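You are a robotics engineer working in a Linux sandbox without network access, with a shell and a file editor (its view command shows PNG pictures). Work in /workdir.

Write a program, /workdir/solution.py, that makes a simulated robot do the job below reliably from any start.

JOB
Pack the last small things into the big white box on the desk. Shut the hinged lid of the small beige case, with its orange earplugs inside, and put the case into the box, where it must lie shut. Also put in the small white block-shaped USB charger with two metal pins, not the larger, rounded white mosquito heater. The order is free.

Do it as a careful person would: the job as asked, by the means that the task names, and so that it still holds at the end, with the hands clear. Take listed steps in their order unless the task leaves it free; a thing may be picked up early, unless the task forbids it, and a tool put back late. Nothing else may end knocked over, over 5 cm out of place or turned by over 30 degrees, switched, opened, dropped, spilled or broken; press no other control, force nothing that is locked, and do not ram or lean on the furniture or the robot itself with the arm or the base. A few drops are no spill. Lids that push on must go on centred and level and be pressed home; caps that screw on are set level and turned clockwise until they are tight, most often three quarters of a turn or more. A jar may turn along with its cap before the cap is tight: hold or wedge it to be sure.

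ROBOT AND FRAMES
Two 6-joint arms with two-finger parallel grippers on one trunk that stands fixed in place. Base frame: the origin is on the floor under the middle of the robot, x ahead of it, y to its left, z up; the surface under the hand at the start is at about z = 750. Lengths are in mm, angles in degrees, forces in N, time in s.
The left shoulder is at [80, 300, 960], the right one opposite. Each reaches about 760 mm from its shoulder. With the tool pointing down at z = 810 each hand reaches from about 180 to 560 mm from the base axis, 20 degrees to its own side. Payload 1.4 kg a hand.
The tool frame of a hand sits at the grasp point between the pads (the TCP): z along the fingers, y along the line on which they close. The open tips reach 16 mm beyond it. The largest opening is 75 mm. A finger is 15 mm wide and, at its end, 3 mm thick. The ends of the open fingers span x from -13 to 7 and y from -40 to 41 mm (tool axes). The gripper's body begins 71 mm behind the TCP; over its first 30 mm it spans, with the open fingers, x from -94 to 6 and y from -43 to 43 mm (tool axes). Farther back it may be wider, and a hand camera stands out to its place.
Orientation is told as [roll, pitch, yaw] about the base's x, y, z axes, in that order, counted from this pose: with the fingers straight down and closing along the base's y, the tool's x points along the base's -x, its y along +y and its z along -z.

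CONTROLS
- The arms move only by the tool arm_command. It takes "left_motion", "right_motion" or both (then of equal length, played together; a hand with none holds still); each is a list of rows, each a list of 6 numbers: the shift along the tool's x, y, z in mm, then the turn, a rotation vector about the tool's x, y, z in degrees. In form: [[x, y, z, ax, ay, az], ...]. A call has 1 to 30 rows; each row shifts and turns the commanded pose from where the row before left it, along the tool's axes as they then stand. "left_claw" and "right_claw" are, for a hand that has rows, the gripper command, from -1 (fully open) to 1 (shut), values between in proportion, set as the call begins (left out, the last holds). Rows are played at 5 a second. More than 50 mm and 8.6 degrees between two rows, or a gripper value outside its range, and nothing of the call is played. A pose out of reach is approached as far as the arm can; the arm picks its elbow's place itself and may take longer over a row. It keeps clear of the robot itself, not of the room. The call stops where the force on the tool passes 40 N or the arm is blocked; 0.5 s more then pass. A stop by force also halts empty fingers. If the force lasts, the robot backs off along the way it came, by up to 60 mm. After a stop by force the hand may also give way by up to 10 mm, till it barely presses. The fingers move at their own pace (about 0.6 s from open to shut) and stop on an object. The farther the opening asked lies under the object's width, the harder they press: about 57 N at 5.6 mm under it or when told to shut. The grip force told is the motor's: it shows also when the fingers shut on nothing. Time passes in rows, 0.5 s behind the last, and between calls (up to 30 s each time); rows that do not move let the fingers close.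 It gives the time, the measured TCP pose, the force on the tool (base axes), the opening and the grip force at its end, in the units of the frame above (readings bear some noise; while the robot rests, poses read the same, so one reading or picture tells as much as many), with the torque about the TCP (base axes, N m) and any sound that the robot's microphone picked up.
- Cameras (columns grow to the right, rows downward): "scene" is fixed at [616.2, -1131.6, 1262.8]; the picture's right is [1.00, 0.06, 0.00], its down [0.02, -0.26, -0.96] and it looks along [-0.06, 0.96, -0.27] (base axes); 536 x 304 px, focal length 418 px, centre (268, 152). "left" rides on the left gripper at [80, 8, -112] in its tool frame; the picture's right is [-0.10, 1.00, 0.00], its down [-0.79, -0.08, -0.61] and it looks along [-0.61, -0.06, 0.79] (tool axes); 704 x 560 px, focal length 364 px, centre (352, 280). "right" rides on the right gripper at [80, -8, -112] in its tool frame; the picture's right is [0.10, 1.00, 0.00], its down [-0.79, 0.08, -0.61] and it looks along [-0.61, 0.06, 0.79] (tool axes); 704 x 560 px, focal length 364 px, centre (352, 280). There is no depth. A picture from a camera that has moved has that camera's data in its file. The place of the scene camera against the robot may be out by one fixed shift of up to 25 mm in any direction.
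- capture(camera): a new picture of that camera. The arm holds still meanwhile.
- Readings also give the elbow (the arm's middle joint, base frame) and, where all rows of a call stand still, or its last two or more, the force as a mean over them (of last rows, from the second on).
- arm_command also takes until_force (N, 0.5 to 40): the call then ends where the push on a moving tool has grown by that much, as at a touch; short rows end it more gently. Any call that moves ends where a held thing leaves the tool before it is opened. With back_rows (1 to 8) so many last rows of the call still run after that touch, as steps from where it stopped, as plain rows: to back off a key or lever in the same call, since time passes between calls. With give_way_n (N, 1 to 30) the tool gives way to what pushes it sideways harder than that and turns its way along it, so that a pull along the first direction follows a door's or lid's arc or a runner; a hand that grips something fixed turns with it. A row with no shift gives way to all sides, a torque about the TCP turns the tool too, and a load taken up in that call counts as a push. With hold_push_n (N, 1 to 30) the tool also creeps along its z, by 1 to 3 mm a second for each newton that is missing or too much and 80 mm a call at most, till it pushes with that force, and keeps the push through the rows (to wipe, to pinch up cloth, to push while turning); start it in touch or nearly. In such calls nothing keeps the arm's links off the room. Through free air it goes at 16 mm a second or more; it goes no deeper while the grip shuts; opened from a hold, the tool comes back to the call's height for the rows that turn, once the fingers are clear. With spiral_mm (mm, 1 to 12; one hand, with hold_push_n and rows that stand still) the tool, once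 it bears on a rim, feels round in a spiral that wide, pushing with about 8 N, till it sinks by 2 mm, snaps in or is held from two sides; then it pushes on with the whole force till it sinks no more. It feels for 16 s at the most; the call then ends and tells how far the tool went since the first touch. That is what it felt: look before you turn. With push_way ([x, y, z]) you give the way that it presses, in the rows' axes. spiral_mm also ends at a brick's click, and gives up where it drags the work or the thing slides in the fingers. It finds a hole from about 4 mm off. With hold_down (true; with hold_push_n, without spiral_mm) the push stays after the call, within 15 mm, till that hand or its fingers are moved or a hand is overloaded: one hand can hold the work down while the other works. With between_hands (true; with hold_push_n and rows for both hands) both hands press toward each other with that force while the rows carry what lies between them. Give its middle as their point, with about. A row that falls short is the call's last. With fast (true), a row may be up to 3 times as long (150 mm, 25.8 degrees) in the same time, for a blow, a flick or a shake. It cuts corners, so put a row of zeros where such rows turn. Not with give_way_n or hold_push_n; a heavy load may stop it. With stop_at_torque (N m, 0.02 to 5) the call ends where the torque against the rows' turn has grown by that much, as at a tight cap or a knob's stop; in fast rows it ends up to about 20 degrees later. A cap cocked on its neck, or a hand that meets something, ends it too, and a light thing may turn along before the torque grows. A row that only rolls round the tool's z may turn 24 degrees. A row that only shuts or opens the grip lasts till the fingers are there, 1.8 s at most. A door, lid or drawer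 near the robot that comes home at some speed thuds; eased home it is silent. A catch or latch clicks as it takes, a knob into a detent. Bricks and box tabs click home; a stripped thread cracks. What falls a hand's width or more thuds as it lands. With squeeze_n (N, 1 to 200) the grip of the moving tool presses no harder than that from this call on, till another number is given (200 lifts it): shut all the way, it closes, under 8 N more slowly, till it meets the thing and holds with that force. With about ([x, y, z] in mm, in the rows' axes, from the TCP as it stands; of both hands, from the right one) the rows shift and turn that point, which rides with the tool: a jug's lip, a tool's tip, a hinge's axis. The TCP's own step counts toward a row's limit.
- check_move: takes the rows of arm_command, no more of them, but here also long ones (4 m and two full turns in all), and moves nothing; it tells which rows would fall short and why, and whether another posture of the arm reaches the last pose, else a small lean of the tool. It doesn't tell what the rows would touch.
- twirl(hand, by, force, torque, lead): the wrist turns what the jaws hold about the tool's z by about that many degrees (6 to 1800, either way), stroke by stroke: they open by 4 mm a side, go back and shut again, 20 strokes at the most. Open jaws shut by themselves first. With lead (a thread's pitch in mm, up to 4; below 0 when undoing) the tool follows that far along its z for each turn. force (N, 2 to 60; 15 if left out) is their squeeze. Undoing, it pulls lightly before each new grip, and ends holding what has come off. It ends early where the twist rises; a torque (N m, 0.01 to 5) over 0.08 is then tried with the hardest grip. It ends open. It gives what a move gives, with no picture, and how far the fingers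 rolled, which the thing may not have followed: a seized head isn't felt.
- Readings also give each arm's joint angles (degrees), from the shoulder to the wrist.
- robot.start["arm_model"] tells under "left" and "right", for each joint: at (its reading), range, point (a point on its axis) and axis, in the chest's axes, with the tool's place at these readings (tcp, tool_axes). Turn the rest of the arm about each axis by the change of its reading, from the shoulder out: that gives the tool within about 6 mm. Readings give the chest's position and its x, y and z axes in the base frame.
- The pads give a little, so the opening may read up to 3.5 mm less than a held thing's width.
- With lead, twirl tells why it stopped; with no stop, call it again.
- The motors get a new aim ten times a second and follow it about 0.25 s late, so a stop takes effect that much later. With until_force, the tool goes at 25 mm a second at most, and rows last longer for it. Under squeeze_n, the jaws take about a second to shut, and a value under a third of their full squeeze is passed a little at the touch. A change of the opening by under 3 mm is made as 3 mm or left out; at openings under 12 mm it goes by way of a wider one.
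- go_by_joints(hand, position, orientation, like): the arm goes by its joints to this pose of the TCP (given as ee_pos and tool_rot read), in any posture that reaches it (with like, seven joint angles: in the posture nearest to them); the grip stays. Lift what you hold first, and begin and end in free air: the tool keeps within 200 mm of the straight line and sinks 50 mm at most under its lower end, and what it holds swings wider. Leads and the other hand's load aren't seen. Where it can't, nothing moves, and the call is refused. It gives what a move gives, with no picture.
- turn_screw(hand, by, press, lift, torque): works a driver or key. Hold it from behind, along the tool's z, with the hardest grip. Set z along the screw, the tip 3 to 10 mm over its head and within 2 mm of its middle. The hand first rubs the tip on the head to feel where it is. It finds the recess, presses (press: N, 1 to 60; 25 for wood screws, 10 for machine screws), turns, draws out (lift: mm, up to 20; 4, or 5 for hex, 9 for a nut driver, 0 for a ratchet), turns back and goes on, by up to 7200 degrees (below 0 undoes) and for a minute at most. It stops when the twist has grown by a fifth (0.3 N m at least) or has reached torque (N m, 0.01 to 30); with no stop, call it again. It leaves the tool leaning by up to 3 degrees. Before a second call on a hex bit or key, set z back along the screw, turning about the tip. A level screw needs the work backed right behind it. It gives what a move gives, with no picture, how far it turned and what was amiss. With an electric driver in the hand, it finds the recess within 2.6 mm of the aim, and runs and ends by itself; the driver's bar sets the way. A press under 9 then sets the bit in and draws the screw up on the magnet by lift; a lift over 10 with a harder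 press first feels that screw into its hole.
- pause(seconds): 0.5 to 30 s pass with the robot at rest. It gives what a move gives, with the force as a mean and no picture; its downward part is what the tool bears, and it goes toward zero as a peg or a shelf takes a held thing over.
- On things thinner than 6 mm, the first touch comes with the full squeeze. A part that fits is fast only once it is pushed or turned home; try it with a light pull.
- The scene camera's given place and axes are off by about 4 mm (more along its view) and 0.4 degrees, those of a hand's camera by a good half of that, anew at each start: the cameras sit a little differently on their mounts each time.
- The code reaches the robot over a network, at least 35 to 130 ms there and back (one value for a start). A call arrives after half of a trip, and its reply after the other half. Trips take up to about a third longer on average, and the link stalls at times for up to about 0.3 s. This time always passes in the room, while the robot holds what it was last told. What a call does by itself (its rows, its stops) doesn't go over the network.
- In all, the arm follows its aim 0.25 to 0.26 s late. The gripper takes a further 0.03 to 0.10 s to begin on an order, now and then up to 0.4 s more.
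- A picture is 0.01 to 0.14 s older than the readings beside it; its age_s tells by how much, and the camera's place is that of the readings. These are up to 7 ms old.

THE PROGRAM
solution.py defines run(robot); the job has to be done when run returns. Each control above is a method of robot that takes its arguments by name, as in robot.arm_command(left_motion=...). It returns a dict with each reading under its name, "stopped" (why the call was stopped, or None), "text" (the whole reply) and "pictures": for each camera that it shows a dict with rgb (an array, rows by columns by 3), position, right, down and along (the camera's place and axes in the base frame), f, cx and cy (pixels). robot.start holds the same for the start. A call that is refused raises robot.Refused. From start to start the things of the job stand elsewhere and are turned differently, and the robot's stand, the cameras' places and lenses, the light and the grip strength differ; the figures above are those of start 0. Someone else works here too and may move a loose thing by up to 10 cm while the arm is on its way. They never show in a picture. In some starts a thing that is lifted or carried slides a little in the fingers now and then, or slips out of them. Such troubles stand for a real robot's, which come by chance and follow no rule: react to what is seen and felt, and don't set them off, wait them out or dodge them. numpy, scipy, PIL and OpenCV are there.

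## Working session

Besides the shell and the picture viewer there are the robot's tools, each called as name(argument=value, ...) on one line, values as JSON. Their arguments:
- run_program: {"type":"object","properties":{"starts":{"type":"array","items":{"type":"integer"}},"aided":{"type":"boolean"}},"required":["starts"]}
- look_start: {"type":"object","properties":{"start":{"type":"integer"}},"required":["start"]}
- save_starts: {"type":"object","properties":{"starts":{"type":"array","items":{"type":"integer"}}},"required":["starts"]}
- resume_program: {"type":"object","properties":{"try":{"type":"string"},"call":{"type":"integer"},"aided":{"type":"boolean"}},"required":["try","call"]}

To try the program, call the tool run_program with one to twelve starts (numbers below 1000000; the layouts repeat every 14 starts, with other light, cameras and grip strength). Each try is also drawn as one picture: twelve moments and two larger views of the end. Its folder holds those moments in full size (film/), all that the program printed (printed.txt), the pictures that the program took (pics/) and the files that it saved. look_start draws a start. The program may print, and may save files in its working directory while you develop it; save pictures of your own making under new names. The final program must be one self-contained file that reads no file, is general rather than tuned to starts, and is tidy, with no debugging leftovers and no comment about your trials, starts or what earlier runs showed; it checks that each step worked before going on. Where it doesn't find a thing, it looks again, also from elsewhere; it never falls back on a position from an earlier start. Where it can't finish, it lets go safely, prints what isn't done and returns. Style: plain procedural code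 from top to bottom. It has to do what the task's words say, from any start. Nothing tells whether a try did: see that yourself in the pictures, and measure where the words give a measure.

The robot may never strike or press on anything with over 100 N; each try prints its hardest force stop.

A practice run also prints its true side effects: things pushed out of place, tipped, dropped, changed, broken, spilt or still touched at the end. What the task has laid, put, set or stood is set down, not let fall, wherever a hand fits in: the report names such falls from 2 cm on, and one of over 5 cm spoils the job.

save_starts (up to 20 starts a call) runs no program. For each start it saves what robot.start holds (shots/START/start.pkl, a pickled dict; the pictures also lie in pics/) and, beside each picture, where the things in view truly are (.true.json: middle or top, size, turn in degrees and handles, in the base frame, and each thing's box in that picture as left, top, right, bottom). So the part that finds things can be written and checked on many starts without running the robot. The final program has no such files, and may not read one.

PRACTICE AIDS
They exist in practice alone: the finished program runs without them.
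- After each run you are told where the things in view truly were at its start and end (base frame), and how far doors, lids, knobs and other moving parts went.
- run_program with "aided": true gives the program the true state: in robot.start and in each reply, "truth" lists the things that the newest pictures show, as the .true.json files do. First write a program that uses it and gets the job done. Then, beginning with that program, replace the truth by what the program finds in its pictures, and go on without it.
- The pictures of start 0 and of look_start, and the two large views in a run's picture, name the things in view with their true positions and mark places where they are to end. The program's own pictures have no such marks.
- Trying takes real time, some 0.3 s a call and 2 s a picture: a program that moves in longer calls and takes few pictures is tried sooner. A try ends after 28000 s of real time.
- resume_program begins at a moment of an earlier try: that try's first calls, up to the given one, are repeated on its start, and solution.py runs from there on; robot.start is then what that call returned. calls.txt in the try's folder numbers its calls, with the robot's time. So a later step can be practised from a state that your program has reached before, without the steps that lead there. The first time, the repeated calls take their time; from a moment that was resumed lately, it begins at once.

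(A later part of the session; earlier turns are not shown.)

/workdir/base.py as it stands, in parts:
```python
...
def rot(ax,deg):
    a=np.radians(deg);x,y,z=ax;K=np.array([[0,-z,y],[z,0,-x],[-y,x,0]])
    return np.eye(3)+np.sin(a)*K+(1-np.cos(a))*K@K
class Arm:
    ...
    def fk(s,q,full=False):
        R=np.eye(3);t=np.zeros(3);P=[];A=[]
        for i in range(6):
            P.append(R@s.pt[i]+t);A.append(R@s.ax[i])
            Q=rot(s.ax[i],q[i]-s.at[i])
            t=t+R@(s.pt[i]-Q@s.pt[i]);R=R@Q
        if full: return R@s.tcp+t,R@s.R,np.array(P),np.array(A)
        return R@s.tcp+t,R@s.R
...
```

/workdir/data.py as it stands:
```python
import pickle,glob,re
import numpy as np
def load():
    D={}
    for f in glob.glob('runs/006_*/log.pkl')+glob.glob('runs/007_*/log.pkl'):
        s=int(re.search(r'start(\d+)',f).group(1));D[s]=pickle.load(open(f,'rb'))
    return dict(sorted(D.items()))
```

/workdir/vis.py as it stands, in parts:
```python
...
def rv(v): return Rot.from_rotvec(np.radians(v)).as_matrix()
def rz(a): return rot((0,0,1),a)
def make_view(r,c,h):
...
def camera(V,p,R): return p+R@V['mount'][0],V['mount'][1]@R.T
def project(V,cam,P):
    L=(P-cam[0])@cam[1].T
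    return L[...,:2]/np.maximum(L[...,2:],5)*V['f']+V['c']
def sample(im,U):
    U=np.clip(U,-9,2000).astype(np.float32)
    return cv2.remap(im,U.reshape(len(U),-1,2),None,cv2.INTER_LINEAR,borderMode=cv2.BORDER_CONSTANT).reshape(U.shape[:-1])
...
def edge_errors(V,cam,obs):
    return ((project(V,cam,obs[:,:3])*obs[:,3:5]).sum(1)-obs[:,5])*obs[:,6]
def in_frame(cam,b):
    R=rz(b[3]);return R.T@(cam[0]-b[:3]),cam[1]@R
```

```bash
cd /workdir; cat > vis2.py <<'E'
from vis import *
DESK=750.
# calibration: joint offsets, gains, bends, camera mount, lift, tilt
CAL_SIGMA=np.r_[[.01,3,3,4,3,4],[.4,1,1,1,.5,.3],[.1,.5,.5,.4,.2,.1],[1.3]*3,[.2]*3,10,1.2,1.2]
MID=np.array([20,45,60,45,90,0.])
def true_pose(a,cal,q):
    u=(q-MID)/45
    p,R=a.fk(q+cal[:6]+cal[6:12]*u+cal[12:18]*u*u)
    T=rv([cal[25],cal[26],0]);o=np.array([500,0,DESK])
    return o+T@(p-o)+[0,0,cal[24]],T@R
def true_camera(a,cal,V):
    p,R=true_pose(a,cal,V['q'])
    return camera(V,p+R@cal[18:21],R@rv(cal[21:24]))
def place4(b): return np.array([b[0],b[1],DESK,b[2]])
def calibrate(a,cal,box,views):
    def res(x):
        c=x[:-3]*CAL_SIGMA
        return np.concatenate([edge_errors(V,in_frame(true_camera(a,c,V),place4(x[-3:])),V['obs']) for V in views]+[x[:-3],(x[-3:]-box)/50])
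    n=sum(len(V['obs']) for V in views)
    def loss(z):
        r=np.array([z,np.ones_like(z),np.zeros_like(z)]);t=1+z[:n]/2
        r[:,:n]=[4*(t**.5-1),t**-.5,-.25*t**-1.5];return r
    r=least_squares(res,np.r_[cal/CAL_SIGMA,box],loss=loss,max_nfev=25)
    return r.x[:-3]*CAL_SIGMA,r.x[-3:],r
def rounded(size,r_plan,r_top,r_foot):
    P=[];a,b,h=size
    for r,z0,sg in((r_top,h-r_top,1),(r_foot,r_foot,-1)):
        for e in np.radians([0,30,60,90]):
            rad=max(r_plan-r*(1-np.cos(e)),0)
            for k,(sx,sy) in enumerate(((1,1),(-1,1),(-1,-1),(1,-1))):
                for t in np.radians([0,30,60,90])+k*np.pi/2:
                    P.append([sx*(a/2-r_plan)+rad*np.cos(t),sy*(b/2-r_plan)+rad*np.sin(t),z0+sg*r*np.sin(e)])
    return np.array(P)
SH=dict(tray=[40,52,15,8,3,6],lid=[40,52,6,4,2,2],block=[36,28,26,3,3,3])
def shapes():
    global TRAY,LID,BLOCK
    TRAY,LID,BLOCK=[rounded(SH[k][:3],*SH[k][3:]) for k in('tray','lid','block')]
shapes()
HINGE=np.array([21,0,15.])
def parts(kind,lid):
    if kind=='case': return [TRAY,(LID+[0,0,15]-HINGE)@rot((0,1,0),lid).T+HINGE]
    if kind=='charger': return [BLOCK]
def to_world(P,x): return P@rz(x[3]).T+x[:3]
def outlines(V,cam,kind,x):
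    out=[]
    for P in parts(kind,x[4]):
        U=project(V,cam,to_world(P,x)).astype(np.float32)
        i=cv2.convexHull(U,returnPoints=False)[:,0];out.append((i,U[i]))
    return out
def trace_thing(V,cam,kind,x,reach):
    O=outlines(V,cam,kind,x);obs=[];total=0
    d=np.arange(-reach,reach+.1,.5)
    for k,(i,U) in enumerate(O):
        E=np.roll(U,-1,0)-U;L=np.linalg.norm(E,axis=1)+1e-6;cum=np.r_[0,np.cumsum(L)]
        s=np.arange(0,cum[-1],3.);j=np.searchsorted(cum,s,'right')-1;t=(s-cum[j])/L[j]
        u=U[j]+t[:,None]*E[j];n=np.c_[-E[j,1],E[j,0]]/L[j,None]
        ok=sample(V['free'],u)>.99
        for m,(_,W) in enumerate(O):
            if m!=k: ok&=np.array([cv2.pointPolygonTest(W,(float(a),float(b)),True)<-3 for a,b in u])
        if not ok.any(): continue
        total+=ok.sum()
        u,n,j,t=u[ok],n[ok],j[ok],t[ok]
        G=u[:,None]+d[:,None]*n[:,None]
        Z=(sample(V['pale'],G+n[:,None])-sample(V['pale'],G-n[:,None]))*sample(V['free'],G)
        Z=np.maximum(Z,0);b=(Z*(1-.4*(d/reach)**2)).argmax(1);top=Z[np.arange(len(b)),b]
        w=np.maximum(Z-.6*top[:,None],0)*(np.abs(d-d[b][:,None])<=2)+1e-9;off=(w*d).sum(1)/w.sum(1)
        c=u+off[:,None]*n
        good=sample(V['blue'],c+2.5*n)-sample(V['blue'],c-2.5*n)>.12
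        obs.append(np.c_[np.full(len(j),k),i[j],np.roll(i,-1)[j],t,n,(c*n).sum(1)][good])
    return (np.concatenate(obs) if obs else np.zeros((0,7))),total
def thing_errors(V,cam,kind,x,obs):
    U=project(V,cam,to_world(np.array(parts(kind,x[4])),x));k,i,j=obs[:,:3].T.astype(int);t=obs[:,3:4]
    return ((U[k,i]*(1-t)+U[k,j]*t)*obs[:,4:6]).sum(1)-obs[:,6]
def refine_thing(V,cam,kind,x,zs=3):
    x0=np.r_[x[:2],DESK,x[3:]];sg=np.array([30,30,zs,30,30])
    for reach in(9,5,3,2):
        obs,total=trace_thing(V,cam,kind,x,reach)
        if len(obs)<12: return x,0,obs
        x=least_squares(lambda x:np.r_[thing_errors(V,cam,kind,x,obs),(x-x0)/sg*2],x,loss='cauchy',f_scale=reach/2.5,max_nfev=15).x
    return x,(np.abs(thing_errors(V,cam,kind,x,obs))<1.2).sum()/total,obs
def add_pale(V):
    im=cv2.GaussianBlur(V['rgb'].astype(np.float32),(0,0),.7)
    V['wood']=np.percentile(V['blue'][V['free']>0],15)
    V['pale']=im[...,2]-np.exp(V['wood'])*im[...,1]
E
cat > t9.py <<'E'
import vis2
from vis2 import *
from data import *
np.set_printoptions(precision=1,suppress=True,linewidth=220)
D=load();F=pickle.load(open('fits.pkl','rb'));ims=[];store=[];allE={}
for s,(st,log) in D.items():
    a=Arm(st,'right');dy=-50 if s==0 else 0
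    Vs=[make_view(*l[2:],'right') for l in log]
    for k,V in enumerate(Vs): V['obs']=F[s,k][1]
    use=[k for k in(0,1,2,3,4,5,6,12,13) if F[s,k][2]>2.7]
    cal,box,r=calibrate(a,np.zeros(27),np.array([736,-13.+dy,-1]),[Vs[k] for k in use])
    print(s,'cost %.1f'%r.cost,box,cal[:6],cal[18:21],cal[24:])
    tw=lambda p:np.r_[(rz(box[2]+1)@(np.array(p)-[736,-13,0]))[:2]+box[:2],DESK]
    for kind,p,yaw,ks in(('case',[480,50,0],0,(1,5,6,9,10,11)),('charger',[500,-138,0],91,(1,3,6,7,8,9))):
        o=''
        for k in ks:
            V=Vs[k];add_pale(V);cam=true_camera(a,cal,V);x0=np.r_[tw(p),yaw+box[2]+1,100]
            x,sc,obs=refine_thing(V,cam,kind,x0,.01)
            if sc>0: o+=' %s %.2f'%((x-x0)[[0,1,3,4] if kind=='case' else [0,1,3]],sc)
            if sc>.3: store.append((s,k,kind,{n:V[n] for n in('f','c')},cam,x,obs))
            if s in(3,5,13) and k>=6:
                c=project(V,cam,x[:3]+[0,0,20]);c0=np.clip(c-80,0,[544,400]).astype(int)
                im=cv2.resize(V['rgb'][c0[1]:c0[1]+160,c0[0]:c0[0]+160,::-1],None,fx=2,fy=2,interpolation=cv2.INTER_CUBIC)
                for i,U in outlines(V,cam,kind,x): cv2.polylines(im,[np.int32((U-c0+.5)*2*16-8)],True,(255,0,255),1,cv2.LINE_AA,4)
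                ims.append(im)
        print('   ',kind[:4],o)
pickle.dump(store,open('things.pkl','wb'))
cv2.imwrite('m.png',np.vstack([np.hstack(ims[i:i+4]) for i in (0,4,8,20)]))
E
time python3 t9.py
```

```text
0 cost 18.5 [732.7 -59.2  -1.7] [-0.   1.1 -2.3  3.  -0.9  3.1] [-1.  -1.3 -1.5] [ 0.5 -0.4 -1.7]
    case  [-0.5 -1.3  1.   2.3] 0.86 [ 0.8 -1.4  0.9  1.6] 0.95 [-0.9 -4.1  0.8  0.4] 0.82 [-3.5 -3.   1.   1.6] 0.80 [-3.6 -0.1 -1.   1.1] 0.86 [   0.9    0.3   -0.1 -110.2] 0.45
    char  [ 1.8 -0.6  0.2] 0.83 [ 1.4 -2.6  0.6] 0.96 [ 1.3 -0.7  0.5] 0.89 [ 0.5 -0.9  0.5] 1.00 [0.3 0.  0.3] 0.99 [-0.7  0.   0.4] 0.91
2 cost 23.3 [708.3 -24.5  -2.8] [-0.   1.3 -1.   9.1  0.7  1.2] [-1.4  1.2 -1. ] [ 0.3  1.2 -1.2]
    case  [ 0.3 -1.3  1.2  2. ] 0.91 [0.9 2.6 2.2 2.7] 0.77 [ 0.8 -1.4  0.9  1.7] 0.83 [-0.9  0.9  1.1  0. ] 0.68 [-3.4 -1.5  0.   2.6] 0.75 [ -1.8  -1.3   0.2 -14.5] 0.42
    char  [ 2.5 -0.   0.6] 0.89 [ 2.2 -2.5  0.7] 1.00 [3.1 0.7 0.7] 0.90 [ 1.8 -1.8  0.6] 1.00 [ 1.2 -2.3  0.8] 1.00 [1.7 0.3 1. ] 0.90
3 cost 21.2 [740.3   0.3  -0.9] [-0.   0.3  0.8 -2.4 -2.4  5.7] [-2.3  1.4 -0.7] [ 6.3  0.  -0.4]
    case  [ 2.2 -0.1  2.1 -1.2] 0.94 [ 0.5 -1.8  1.1  1.6] 0.82 [-0.3 -2.7  1.4  1.3] 0.86 [-2.6 -4.3  1.4  0.8] 0.93 [-0.4 -1.9  0.1  6.2] 0.70 [-3.8 -2.9 -0.9 -9.2] 0.45
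    char  [1.8 0.5 0.3] 1.00 [ 2.1 -3.2  0.8] 1.00 [ 1.7 -1.4  0.6] 0.93 [ 1.2 -3.1  0.6] 1.00 [ 0.6 -5.   0.9] 1.00 [-0.4 -2.5  0.7] 0.93
4 cost 16.1 [730.1  -9.8  -1.4] [-0.   0.3 -1.2  1.2 -1.8 -0.7] [-0.6  1.8 -0.8] [-5.8 -0.5 -1.6]
    case  [-0.7 -1.6  1.4  2.1] 0.86 [ 0.6 -0.6  1.1  2.1] 0.88 [ 3.4 -1.   1.6  1.7] 0.88 [-1.8 -5.   0.8  1.8] 0.90 [-1.1 -1.9  1.8  4.6] 0.72 [-5.7 -1.6  0.1  8.3] 0.38
    char  [ 1.6 -0.4  0.4] 0.90 [ 2.2 -1.8  0.6] 0.98 [ 5.6 -0.1  0.7] 0.91 [ 5.5 -2.1  0.4] 1.00 [ 5.9 -3.9  0.3] 1.00 [ 1.  -2.1  0.8] 0.93
5 cost 12.2 [740.6 -10.2  -1.3] [ 0.   1.2 -2.1  0.4 -1.3 -2.4] [ 0.2  0.  -0.9] [-1.9 -0.6 -1.7]
    case  [-0.  -3.2  1.5  2.4] 0.90 [ 2.2 -0.4  1.8  2. ] 0.91 [ 1.5 -4.5  1.4  0.5] 0.85 [-3.  -5.5  0.7  1.2] 0.82 [-2.7 -1.9  1.2  2. ] 0.72 [-10.4  -3.1  -0.7 -14.8] 0.39
    char  [ 2.2 -1.1  0.1] 0.96 [ 2.4 -1.2  0.4] 1.00 [ 3.2 -0.6  0.6] 0.89 [ 2.9 -0.8  0.5] 1.00 [ 2.7 -1.6  0.4] 1.00 [-0.3 -0.6  0.7] 0.92
7 cost 20.2 [735.3 -15.1  -1.8] [-0.   0.3  0.2  0.2  0.4 -0.7] [-0.5  0.2 -0.8] [ 2.7 -0.2 -1.1]
    case  [-0.5 -1.1  1.4  2.2] 0.88 [ 0.6 -1.   0.6  1.5] 0.85 [ 0.3 -2.7  1.5  0.8] 0.86 [-1.5 -3.7  0.9  1.3] 0.92 [-0.4 -1.9  0.5  6.8] 0.72 [ -4.   -3.1  -0.2 -17.2] 0.53
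    char  [ 1.8 -0.3  0.6] 0.93 [ 1.4 -2.6  0.7] 1.00 [ 2.8 -1.3  0.8] 0.89 [ 2.5 -2.   0.5] 1.00 [ 1.  -2.7  0.6] 1.00 [ 0.8 -2.7  0.6] 0.94
9 cost 12.3 [736.8 -25.   -2.7] [ 0.   0.6 -0.2  1.   2.2  1.1] [-0.   1.6 -0.8] [ 4.5  0.2 -1.1]
    case  [ 0.4 -1.3  1.3  2.6] 0.87 [1.1 0.8 1.4 2.2] 0.85 [ 0.3 -2.8  1.6  1.2] 0.88 [-3.2 -3.2  1.   2.6] 0.93 [-0.3 -0.1  1.2  7.3] 0.63 [ -1.6  -3.   -0.8 -20.3] 0.50
    char  [2.4 0.1 0. ] 0.90 [ 2.2 -1.9  0.9] 1.00 [ 2.5 -0.9  0.3] 0.80 [ 0.7 -1.6  0.3] 1.00 [-0.4 -1.9  0.2] 1.00 [-0.6 -1.3  0.7] 0.90
11 cost 9.4 [747.4  -2.9  -1.2] [-0.   0.7 -1.6 -1.9 -2.1  4.1] [-0.2 -0.4 -0.7] [-2.2 -0.3 -1.3]
    case  [ 2.1 -2.2  2.9 -0.6] 0.87 [ 1.3 -2.6  1.4  2. ] 0.95 [ 2.3 -2.7  1.7  0.8] 0.81 [-1.6 -2.3  1.3  1.2] 0.89 [-1.5  0.1  1.4  3.7] 0.71 [-0.3  0.4 -7.1 -8.3] 0.18
    char  [ 2.3 -0.6  0.4] 1.00 [ 1.9 -1.3  0.6] 1.00 [4.6 0.1 0.6] 0.89 [3.1 0.4 0.5] 1.00 [ 3.7 -1.8  0.4] 1.00 [1.  1.5 0.7] 0.93
13 cost 16.2 [743.4  -9.3  -1. ] [-0.   0.5  1.  -4.3 -1.  -0.9] [-1.1  0.5 -0.3] [ 6.  -0.4 -1.2]
    case  [ 0.9 -0.3  0.7  2.4] 0.84 [ 0.5 -1.   0.7  1.4] 0.84 [ 0.5 -1.   1.3  1.2] 0.88 [ 0.8 -0.9  1.2  2.7] 0.92 [-0.7 -1.5 -0.4  5.9] 0.77 [-5.5 -1.6 -0.5 -4.3] 0.50
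    char  [ 2.3 -2.1  0.7] 1.00 [ 1.6 -0.   0.4] 0.91 [ 5.  -2.   0.5] 1.00 [ 3.6 -5.2  0.5] 1.00 [ 1.7 -1.3  0.4] 0.92
real	0m8.334s
user	0m8.166s
sys	0m0.300s
```

View /workdir/m.png

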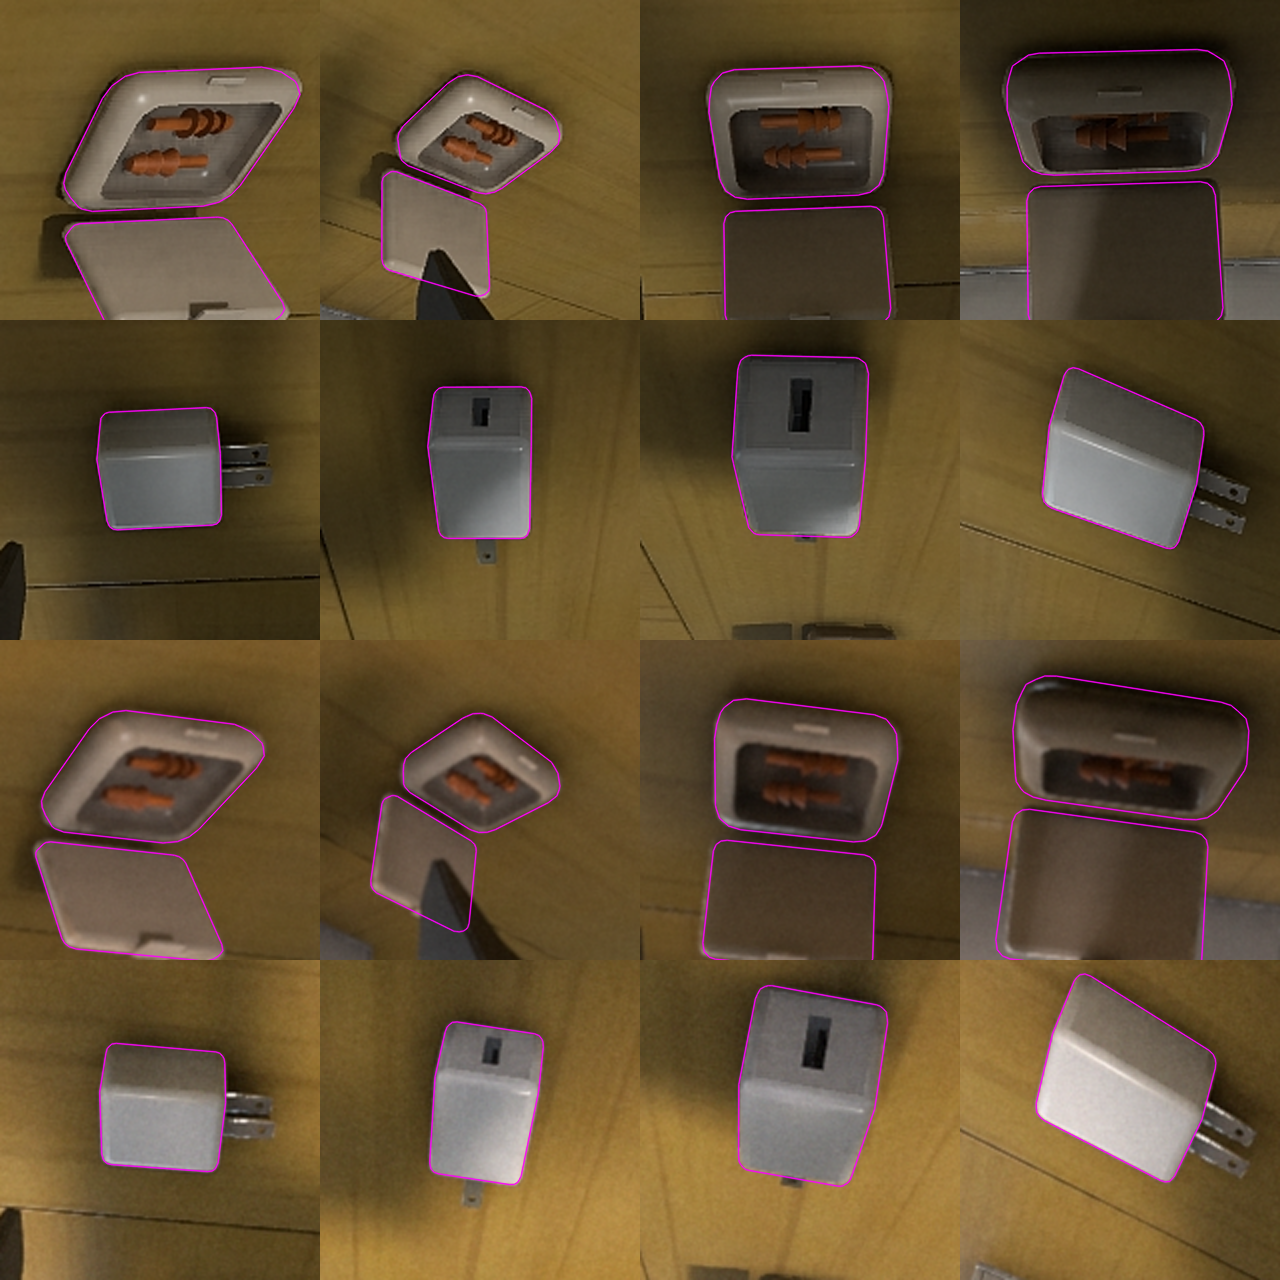

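```bash
cd /workdir && ls -la && cat base.py && cat exp.py && cat poses.py
```

```text
total 32776
drwxr-xr-x  6 agent agent    4096 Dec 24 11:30 .
drwxr-xr-x 22 root  root     4096 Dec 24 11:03 ..
-rw-r--r--  1 agent agent    2070 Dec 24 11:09 base.py
-rw-r--r--  1 agent agent     257 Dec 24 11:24 data.py
-rw-r--r--  1 agent agent    1087 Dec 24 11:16 exp.py
-rw-r--r--  1 agent agent 3146170 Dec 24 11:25 fit0.png
-rw-r--r--  1 agent agent 2867934 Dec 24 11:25 fit11.png
-rw-r--r--  1 agent agent 3418361 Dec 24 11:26 fit13.png
-rw-r--r--  1 agent agent 2701360 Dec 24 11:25 fit2.png
-rw-r--r--  1 agent agent 2905000 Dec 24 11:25 fit3.png
-rw-r--r--  1 agent agent 3096549 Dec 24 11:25 fit4.png
-rw-r--r--  1 agent agent 3037745 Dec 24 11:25 fit5.png
-rw-r--r--  1 agent agent 3275837 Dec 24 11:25 fit7.png
-rw-r--r--  1 agent agent 3180409 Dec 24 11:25 fit9.png
-rw-r--r--  1 agent agent   96471 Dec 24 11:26 fits.pkl
-rw-r--r--  1 agent agent 1737751 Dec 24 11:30 m.png
-rw-r--r--  1 agent agent 3340616 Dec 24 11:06 m_scene.png
-rw-r--r--  1 agent agent     522 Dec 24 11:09 mont.py
-rw-r--r--  1 agent agent    2295 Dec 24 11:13 opt1.py
drwxr-xr-x  2 agent agent    4096 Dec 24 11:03 pics
-rw-r--r--  1 agent agent     532 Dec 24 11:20 poses.py
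drwxr-xr-x 15 agent agent    4096 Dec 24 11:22 runs
drwxr-xr-x 22 agent agent    4096 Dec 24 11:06 shots
-rw-r--r--  1 agent agent    3504 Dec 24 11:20 solution.py
drwxr-xr-x  3 agent agent    4096 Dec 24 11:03 start0
-rw-r--r--  1 agent agent     614 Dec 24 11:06 summ.py
-rw-r--r--  1 agent agent     839 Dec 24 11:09 t1.py
-rw-r--r--  1 agent agent    1267 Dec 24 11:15 t2.py
-rw-r--r--  1 agent agent    1542 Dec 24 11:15 t3.py
-rw-r--r--  1 agent agent     269 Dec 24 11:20 t4.py
-rw-r--r--  1 agent agent    1359 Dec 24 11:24 t5.py
-rw-r--r--  1 agent agent    1614 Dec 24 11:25 t6.py
-rw-r--r--  1 agent agent    2341 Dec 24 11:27 t7.py
-rw-r--r--  1 agent agent    1593 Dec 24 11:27 t8.py
-rw-r--r--  1 agent agent    1661 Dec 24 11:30 t9.py
-rw-r--r--  1 agent agent  624831 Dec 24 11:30 things.pkl
-rw-r--r--  1 agent agent    3807 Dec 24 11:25 vis.py
-rw-r--r--  1 agent agent    4238 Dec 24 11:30 vis2.py
import numpy as np, pickle
from scipy.spatial.transform import Rotation as Rot
R0=np.diag([-1.,1,-1])
def rpy2R(r): return Rot.from_euler('xyz',r,degrees=True).as_matrix()@R0
def R2rpy(R): return Rot.from_matrix(R@R0).as_euler('xyz',degrees=True)
def pose(r,h): return np.array(r[h+'_ee_pos'],float),rpy2R(r[h+'_tool_rot'])
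def rows_to(p,R,p1,R1,step=30,ang=7):
    rv=Rot.from_matrix(R.T@R1).as_rotvec()
    n=int(max(1,np.ceil(np.linalg.norm(p1-p)/step),np.ceil(np.degrees(np.linalg.norm(rv))/ang)))
    rows=[];Rc=R
    for i in range(n):
        rows.append([float(v) for v in list(Rc.T@(p1-p)/n)+list(np.degrees(rv/n))])
        Rc=Rc@Rot.from_rotvec(rv/n).as_matrix()
    return rows
JI=[0,1,3,4,5,6]
def rot(ax,deg):
    a=np.radians(deg);x,y,z=ax;K=np.array([[0,-z,y],[z,0,-x],[-y,x,0]])
    return np.eye(3)+np.sin(a)*K+(1-np.cos(a))*K@K
class Arm:
    def __init__(s,start,h):
        m=start['arm_model'][h];o=np.array(start['chest position'])
        s.at=np.array(m['at'])[JI];s.rng=np.array(m['range'])[JI]
        s.pt=np.array(m['point'])[JI]+o;s.ax=np.array(m['axis'])[JI];s.ax/=np.linalg.norm(s.ax,axis=1)[:,None]
        s.tcp=np.array(m['tcp'])+o;u,_,v=np.linalg.svd(np.array(m['tool_axes']).T);s.R=u@v
    def fk(s,q,full=False):
        R=np.eye(3);t=np.zeros(3);P=[];A=[]
        for i in range(6):
            P.append(R@s.pt[i]+t);A.append(R@s.ax[i])
            Q=rot(s.ax[i],q[i]-s.at[i])
            t=t+R@(s.pt[i]-Q@s.pt[i]);R=R@Q
        if full: return R@s.tcp+t,R@s.R,np.array(P),np.array(A)
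        return R@s.tcp+t,R@s.R
    def ik(s,p,R,q=None):
        q=s.at.copy() if q is None else np.array(q,float)
        for it in range(80):
            p0,Rc,P,A=s.fk(q,True)
            e=np.r_[p-p0,200*Rot.from_matrix(R@Rc.T).as_rotvec()]
            if np.abs(e).max()<0.05: break
            J=np.r_[np.cross(A,p0-P).T,200*A.T]
            d=np.degrees(np.linalg.solve(J.T@J+4*np.eye(6),J.T@e))
            q=q+d*min(1,15/np.abs(d).max())
            q=np.clip(q,s.rng[:,0],s.rng[:,1]); q[2]=max(q[2],15)
        return q,np.abs(e).max()
class Hand:
    def __init__(s,robot,h):
        s.robot=robot;s.h=h;s.r=robot.start;s.cmd=pose(s.r,h)
        s.A=Arm(pickle.loads(ST) if 'arm_model' not in s.r else s.r,h)
    def lid(s):
        for t in s.r.get('truth',[]):
            if 'lid' in t['name']: l=t['now']
            if 'beige' in t['name']: c=t['centre'],t['yaw'],t['tilt']
        try: return l,c
        except: return None
    def go(s,p,rpy,claw=None,step=30,still=0,**k):
        h=s.h;p=np.array(p,float);R=rpy2R(rpy)
        q,e=s.A.ik(p,R)
        rows=rows_to(*s.cmd,p,R,step)+[[0]*6]*still
        kw={h+'_motion':rows}
        if claw is not None: kw[h+'_claw']=claw
        r=s.r=s.robot.arm_command(**kw,**k)
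        if r['stopped']:
            m=pose(r,h)[0];d=p-s.cmd[0];t=np.clip((m-s.cmd[0])@d/max(d@d,1e-6),0,1);s.cmd=(s.cmd[0]+t*d,R)
        else: s.cmd=(p,R)
        print('GO',p,rpy,'ik %.1f'%e,'q3 %.0f'%r[h+'_joint angles'][3],'->',r[h+'_ee_pos'],r[h+'_tool_rot'],r[h+'_wrist_force'],r[h+'_grip_width'],(r['stopped'] or '')[:70],[(k,r[k]) for k in r if 'sound' in k],s.lid())
        return r
POSES=[([400,-220,1000],[0,-20,15],1),
([450,-120,1000],[0,-32,0],1),
([440,10,980],[0,-32,-5],1),
([480,-200,990],[-25,0,85],1),
([500,-60,980],[25,-15,-50],1),
([450,-300,980],[0,-30,35],1),
([470,-130,860],[0,-10,0],-1),
([500,-170,860],[0,-20,90],-1),
([500,-160,815],[0,-41,90],-1),
([450,-80,880],[0,-25,30],-1),
([450,50,860],[0,-20,0],-1),
([450,50,815],[0,-41,0],-1),
([520,-50,960],[0,-41,0],0),
([620,-110,960],[0,-43,0],0),
([675,-110,925],[0,-46,0],0),
([620,-130,980],[-35,0,100],1),
([620,-110,980],[35,-5,-80],1),
]
```

```bash
cd /workdir && cat vis.py && cat vis2.py
```

```text
import numpy as np, cv2
from base import *
from scipy.optimize import least_squares
BOX=np.array([228.,303.,125.]);WALL=3.
def rv(v): return Rot.from_rotvec(np.radians(v)).as_matrix()
def rz(a): return rot((0,0,1),a)
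def make_view(r,c,h):
    cam=c['pictures'][h];p,R=pose(r,h)
    M=np.array([cam['right'],cam['down'],cam['along']]);u,_,v=np.linalg.svd(M);M=u@v
    im=cam['rgb'].astype(np.float32)
    sm=cv2.GaussianBlur(im,(0,0),0.9)
    V=dict(rgb=cam['rgb'],f=cam['f'],c=np.array([cam['cx'],cam['cy']])-0.5,q=np.array(r[h+'_joint angles'])[JI],p=p,R=R,
       mount=(R.T@(cam['position']-p),M@R),
       blue=np.log((sm[...,2]+3)/(sm[...,1]+3)),red=np.log((sm[...,0]+3)/(sm[...,1]+3)),lum=np.log(cv2.GaussianBlur(im.mean(2),(0,0),0.6)+8))
    w=r[h+'_grip_width']
    parts=[[(x,y,z) for x in(9,-90) for y in(-45,45) for z in(-64,-100)]]
    for s in(-1,1):
        parts.append([(x,s*(w/2+y),z) for x,y,z in[(3,-1,15),(3,4,15),(-8,-1,15),(-8,4,15),(8,-1,-64),(8,27,-64),(6,20,-50),(-80,-1,-60),(-80,27,-60)]])
    m=np.zeros(im.shape[:2],np.uint8)
    for P in parts: cv2.fillConvexPoly(m,cv2.convexHull(np.int32(project(V,V['mount'],np.array(P,float)))),1)
    m=cv2.dilate(m,np.ones((11,11),np.uint8));m[:3]=m[-3:]=1;m[:,:3]=m[:,-3:]=1
    V['free']=(1-m).astype(np.float32)
    return V
def camera(V,p,R): return p+R@V['mount'][0],V['mount'][1]@R.T
def project(V,cam,P):
    L=(P-cam[0])@cam[1].T
    return L[...,:2]/np.maximum(L[...,2:],5)*V['f']+V['c']
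def sample(im,U):
    U=np.clip(U,-9,2000).astype(np.float32)
    return cv2.remap(im,U.reshape(len(U),-1,2),None,cv2.INTER_LINEAR,borderMode=cv2.BORDER_CONSTANT).reshape(U.shape[:-1])
def box_edges(eye):
    C=np.array([[-1,-1,0],[1,-1,0],[1,1,0],[-1,1,0]],float);up=np.array([0,0,BOX[2]])
    out=[];foot=C*BOX/2;rim=C*(BOX-WALL)/2+up
    seen=[(eye-foot[i])@(C[i]+C[(i+1)%4])>5 for i in range(4)]
    for i in range(4):
        j=(i+1)%4
        if eye[2]>BOX[2]+15 or seen[i]: out.append((rim[i],rim[j],'rim'))
        if seen[i]: out.append((foot[j],foot[i],'step'))
        if seen[i] and not seen[i-1]: out.append((foot[i],foot[i]+up,'step'))
        if seen[i] and not seen[j]: out.append((foot[j]+up,foot[j],'step'))
    return out
def edge_response(V,U,n,kind,width):
    if kind=='step':
        return np.clip((sample(V['blue'],U+1.5*n)-sample(V['blue'],U-1.5*n))/0.5,0,1)
    k=(1.5+0.7*width)*n
    mid=sample(V['lum'],U)
    return np.clip((mid-np.maximum(sample(V['lum'],U+k),sample(V['lum'],U-k)))/0.25,0,1)
def trace_box(V,cam,reach):
    """cam in box frame"""
    obs=[];score=0
    d=np.linspace(-reach,reach,41)
    for a,b,kind in box_edges(cam[0]):
        P=a+np.linspace(0.04,0.96,60)[:,None]*(b-a)
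        U=project(V,cam,P);z=(P-cam[0])@cam[1][2]
        ok=(sample(V['free'],U)>0.99)&(z>20)
        if ok.sum()<8: continue
        P,U,z=P[ok],U[ok],z[ok];t=U[-1]-U[0];L=np.linalg.norm(t)
        if L<25: continue
        t/=L;n=np.array([-t[1],t[0]]);s=(U-U[0])@t/L
        G=U[:,None]+d[:,None]*n
        Z=edge_response(V,G,n,kind,(WALL*V['f']/z*0.8)[:,None,None])*sample(V['free'],G)
        i0,i1=np.mgrid[:41,:41]
        idx=np.rint(i0[...,None]*(1-s)+i1[...,None]*s).astype(int)
        S=np.sqrt(Z)[np.arange(len(s)),idx].mean(-1)-0.002*np.abs(i0-i1)*reach/L*10
        i,j=np.unravel_index(S.argmax(),S.shape)
        if S[i,j]<0.4: continue
        w=np.maximum(S-0.9*S[i,j],0)*(np.abs(i0-i)+np.abs(i1-j)<14);w/=w.sum()
        q=S[i,j]*min(1,np.sqrt(len(s)/30*L/120))
        obs+=[np.r_[P[0],n,U[0]@n+(w*d[i0]).sum(),q],np.r_[P[-1],n,U[-1]@n+(w*d[i1]).sum(),q]]
        score+=q
    return np.array(obs).reshape(-1,7),score
def edge_errors(V,cam,obs):
    return ((project(V,cam,obs[:,:3])*obs[:,3:5]).sum(1)-obs[:,5])*obs[:,6]
def in_frame(cam,b):
    R=rz(b[3]);return R.T@(cam[0]-b[:3]),cam[1]@R
from vis import *
DESK=750.
# calibration: joint offsets, gains, bends, camera mount, lift, tilt
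CAL_SIGMA=np.r_[[.01,3,3,4,3,4],[.4,1,1,1,.5,.3],[.1,.5,.5,.4,.2,.1],[1.3]*3,[.2]*3,10,1.2,1.2]
MID=np.array([20,45,60,45,90,0.])
def true_pose(a,cal,q):
    u=(q-MID)/45
    p,R=a.fk(q+cal[:6]+cal[6:12]*u+cal[12:18]*u*u)
    T=rv([cal[25],cal[26],0]);o=np.array([500,0,DESK])
    return o+T@(p-o)+[0,0,cal[24]],T@R
def true_camera(a,cal,V):
    p,R=true_pose(a,cal,V['q'])
    return camera(V,p+R@cal[18:21],R@rv(cal[21:24]))
def place4(b): return np.array([b[0],b[1],DESK,b[2]])
def calibrate(a,cal,box,views):
    def res(x):
        c=x[:-3]*CAL_SIGMA
        return np.concatenate([edge_errors(V,in_frame(true_camera(a,c,V),place4(x[-3:])),V['obs']) for V in views]+[x[:-3],(x[-3:]-box)/50])
    n=sum(len(V['obs']) for V in views)
    def loss(z):
        r=np.array([z,np.ones_like(z),np.zeros_like(z)]);t=1+z[:n]/2
        r[:,:n]=[4*(t**.5-1),t**-.5,-.25*t**-1.5];return r
    r=least_squares(res,np.r_[cal/CAL_SIGMA,box],loss=loss,max_nfev=25)
    return r.x[:-3]*CAL_SIGMA,r.x[-3:],r
def rounded(size,r_plan,r_top,r_foot):
    P=[];a,b,h=size
    for r,z0,sg in((r_top,h-r_top,1),(r_foot,r_foot,-1)):
        for e in np.radians([0,30,60,90]):
            rad=max(r_plan-r*(1-np.cos(e)),0)
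            for k,(sx,sy) in enumerate(((1,1),(-1,1),(-1,-1),(1,-1))):
                for t in np.radians([0,30,60,90])+k*np.pi/2:
                    P.append([sx*(a/2-r_plan)+rad*np.cos(t),sy*(b/2-r_plan)+rad*np.sin(t),z0+sg*r*np.sin(e)])
    return np.array(P)
SH=dict(tray=[40,52,15,8,3,6],lid=[40,52,6,4,2,2],block=[36,28,26,3,3,3])
def shapes():
    global TRAY,LID,BLOCK
    TRAY,LID,BLOCK=[rounded(SH[k][:3],*SH[k][3:]) for k in('tray','lid','block')]
shapes()
HINGE=np.array([21,0,15.])
def parts(kind,lid):
    if kind=='case': return [TRAY,(LID+[0,0,15]-HINGE)@rot((0,1,0),lid).T+HINGE]
    if kind=='charger': return [BLOCK]
def to_world(P,x): return P@rz(x[3]).T+x[:3]
def outlines(V,cam,kind,x):
    out=[]
    for P in parts(kind,x[4]):
        U=project(V,cam,to_world(P,x)).astype(np.float32)
        i=cv2.convexHull(U,returnPoints=False)[:,0];out.append((i,U[i]))
    return out
def trace_thing(V,cam,kind,x,reach):
    O=outlines(V,cam,kind,x);obs=[];total=0
    d=np.arange(-reach,reach+.1,.5)
    for k,(i,U) in enumerate(O):
        E=np.roll(U,-1,0)-U;L=np.linalg.norm(E,axis=1)+1e-6;cum=np.r_[0,np.cumsum(L)]
        s=np.arange(0,cum[-1],3.);j=np.searchsorted(cum,s,'right')-1;t=(s-cum[j])/L[j]
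        u=U[j]+t[:,None]*E[j];n=np.c_[-E[j,1],E[j,0]]/L[j,None]
        ok=sample(V['free'],u)>.99
        for m,(_,W) in enumerate(O):
            if m!=k: ok&=np.array([cv2.pointPolygonTest(W,(float(a),float(b)),True)<-3 for a,b in u])
        if not ok.any(): continue
        total+=ok.sum()
        u,n,j,t=u[ok],n[ok],j[ok],t[ok]
        G=u[:,None]+d[:,None]*n[:,None]
        Z=(sample(V['pale'],G+n[:,None])-sample(V['pale'],G-n[:,None]))*sample(V['free'],G)
        Z=np.maximum(Z,0);b=(Z*(1-.4*(d/reach)**2)).argmax(1);top=Z[np.arange(len(b)),b]
        w=np.maximum(Z-.6*top[:,None],0)*(np.abs(d-d[b][:,None])<=2)+1e-9;off=(w*d).sum(1)/w.sum(1)
        c=u+off[:,None]*n
        good=sample(V['blue'],c+2.5*n)-sample(V['blue'],c-2.5*n)>.12
        obs.append(np.c_[np.full(len(j),k),i[j],np.roll(i,-1)[j],t,n,(c*n).sum(1)][good])
    return (np.concatenate(obs) if obs else np.zeros((0,7))),total
def thing_errors(V,cam,kind,x,obs):
    U=project(V,cam,to_world(np.array(parts(kind,x[4])),x));k,i,j=obs[:,:3].T.astype(int);t=obs[:,3:4]
    return ((U[k,i]*(1-t)+U[k,j]*t)*obs[:,4:6]).sum(1)-obs[:,6]
def refine_thing(V,cam,kind,x,zs=3):
    x0=np.r_[x[:2],DESK,x[3:]];sg=np.array([30,30,zs,30,30])
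    for reach in(9,5,3,2):
        obs,total=trace_thing(V,cam,kind,x,reach)
        if len(obs)<12: return x,0,obs
        x=least_squares(lambda x:np.r_[thing_errors(V,cam,kind,x,obs),(x-x0)/sg*2],x,loss='cauchy',f_scale=reach/2.5,max_nfev=15).x
    return x,(np.abs(thing_errors(V,cam,kind,x,obs))<1.2).sum()/total,obs
def add_pale(V):
    im=cv2.GaussianBlur(V['rgb'].astype(np.float32),(0,0),.7)
    V['wood']=np.percentile(V['blue'][V['free']>0],15)
    V['pale']=im[...,2]-np.exp(V['wood'])*im[...,1]
```

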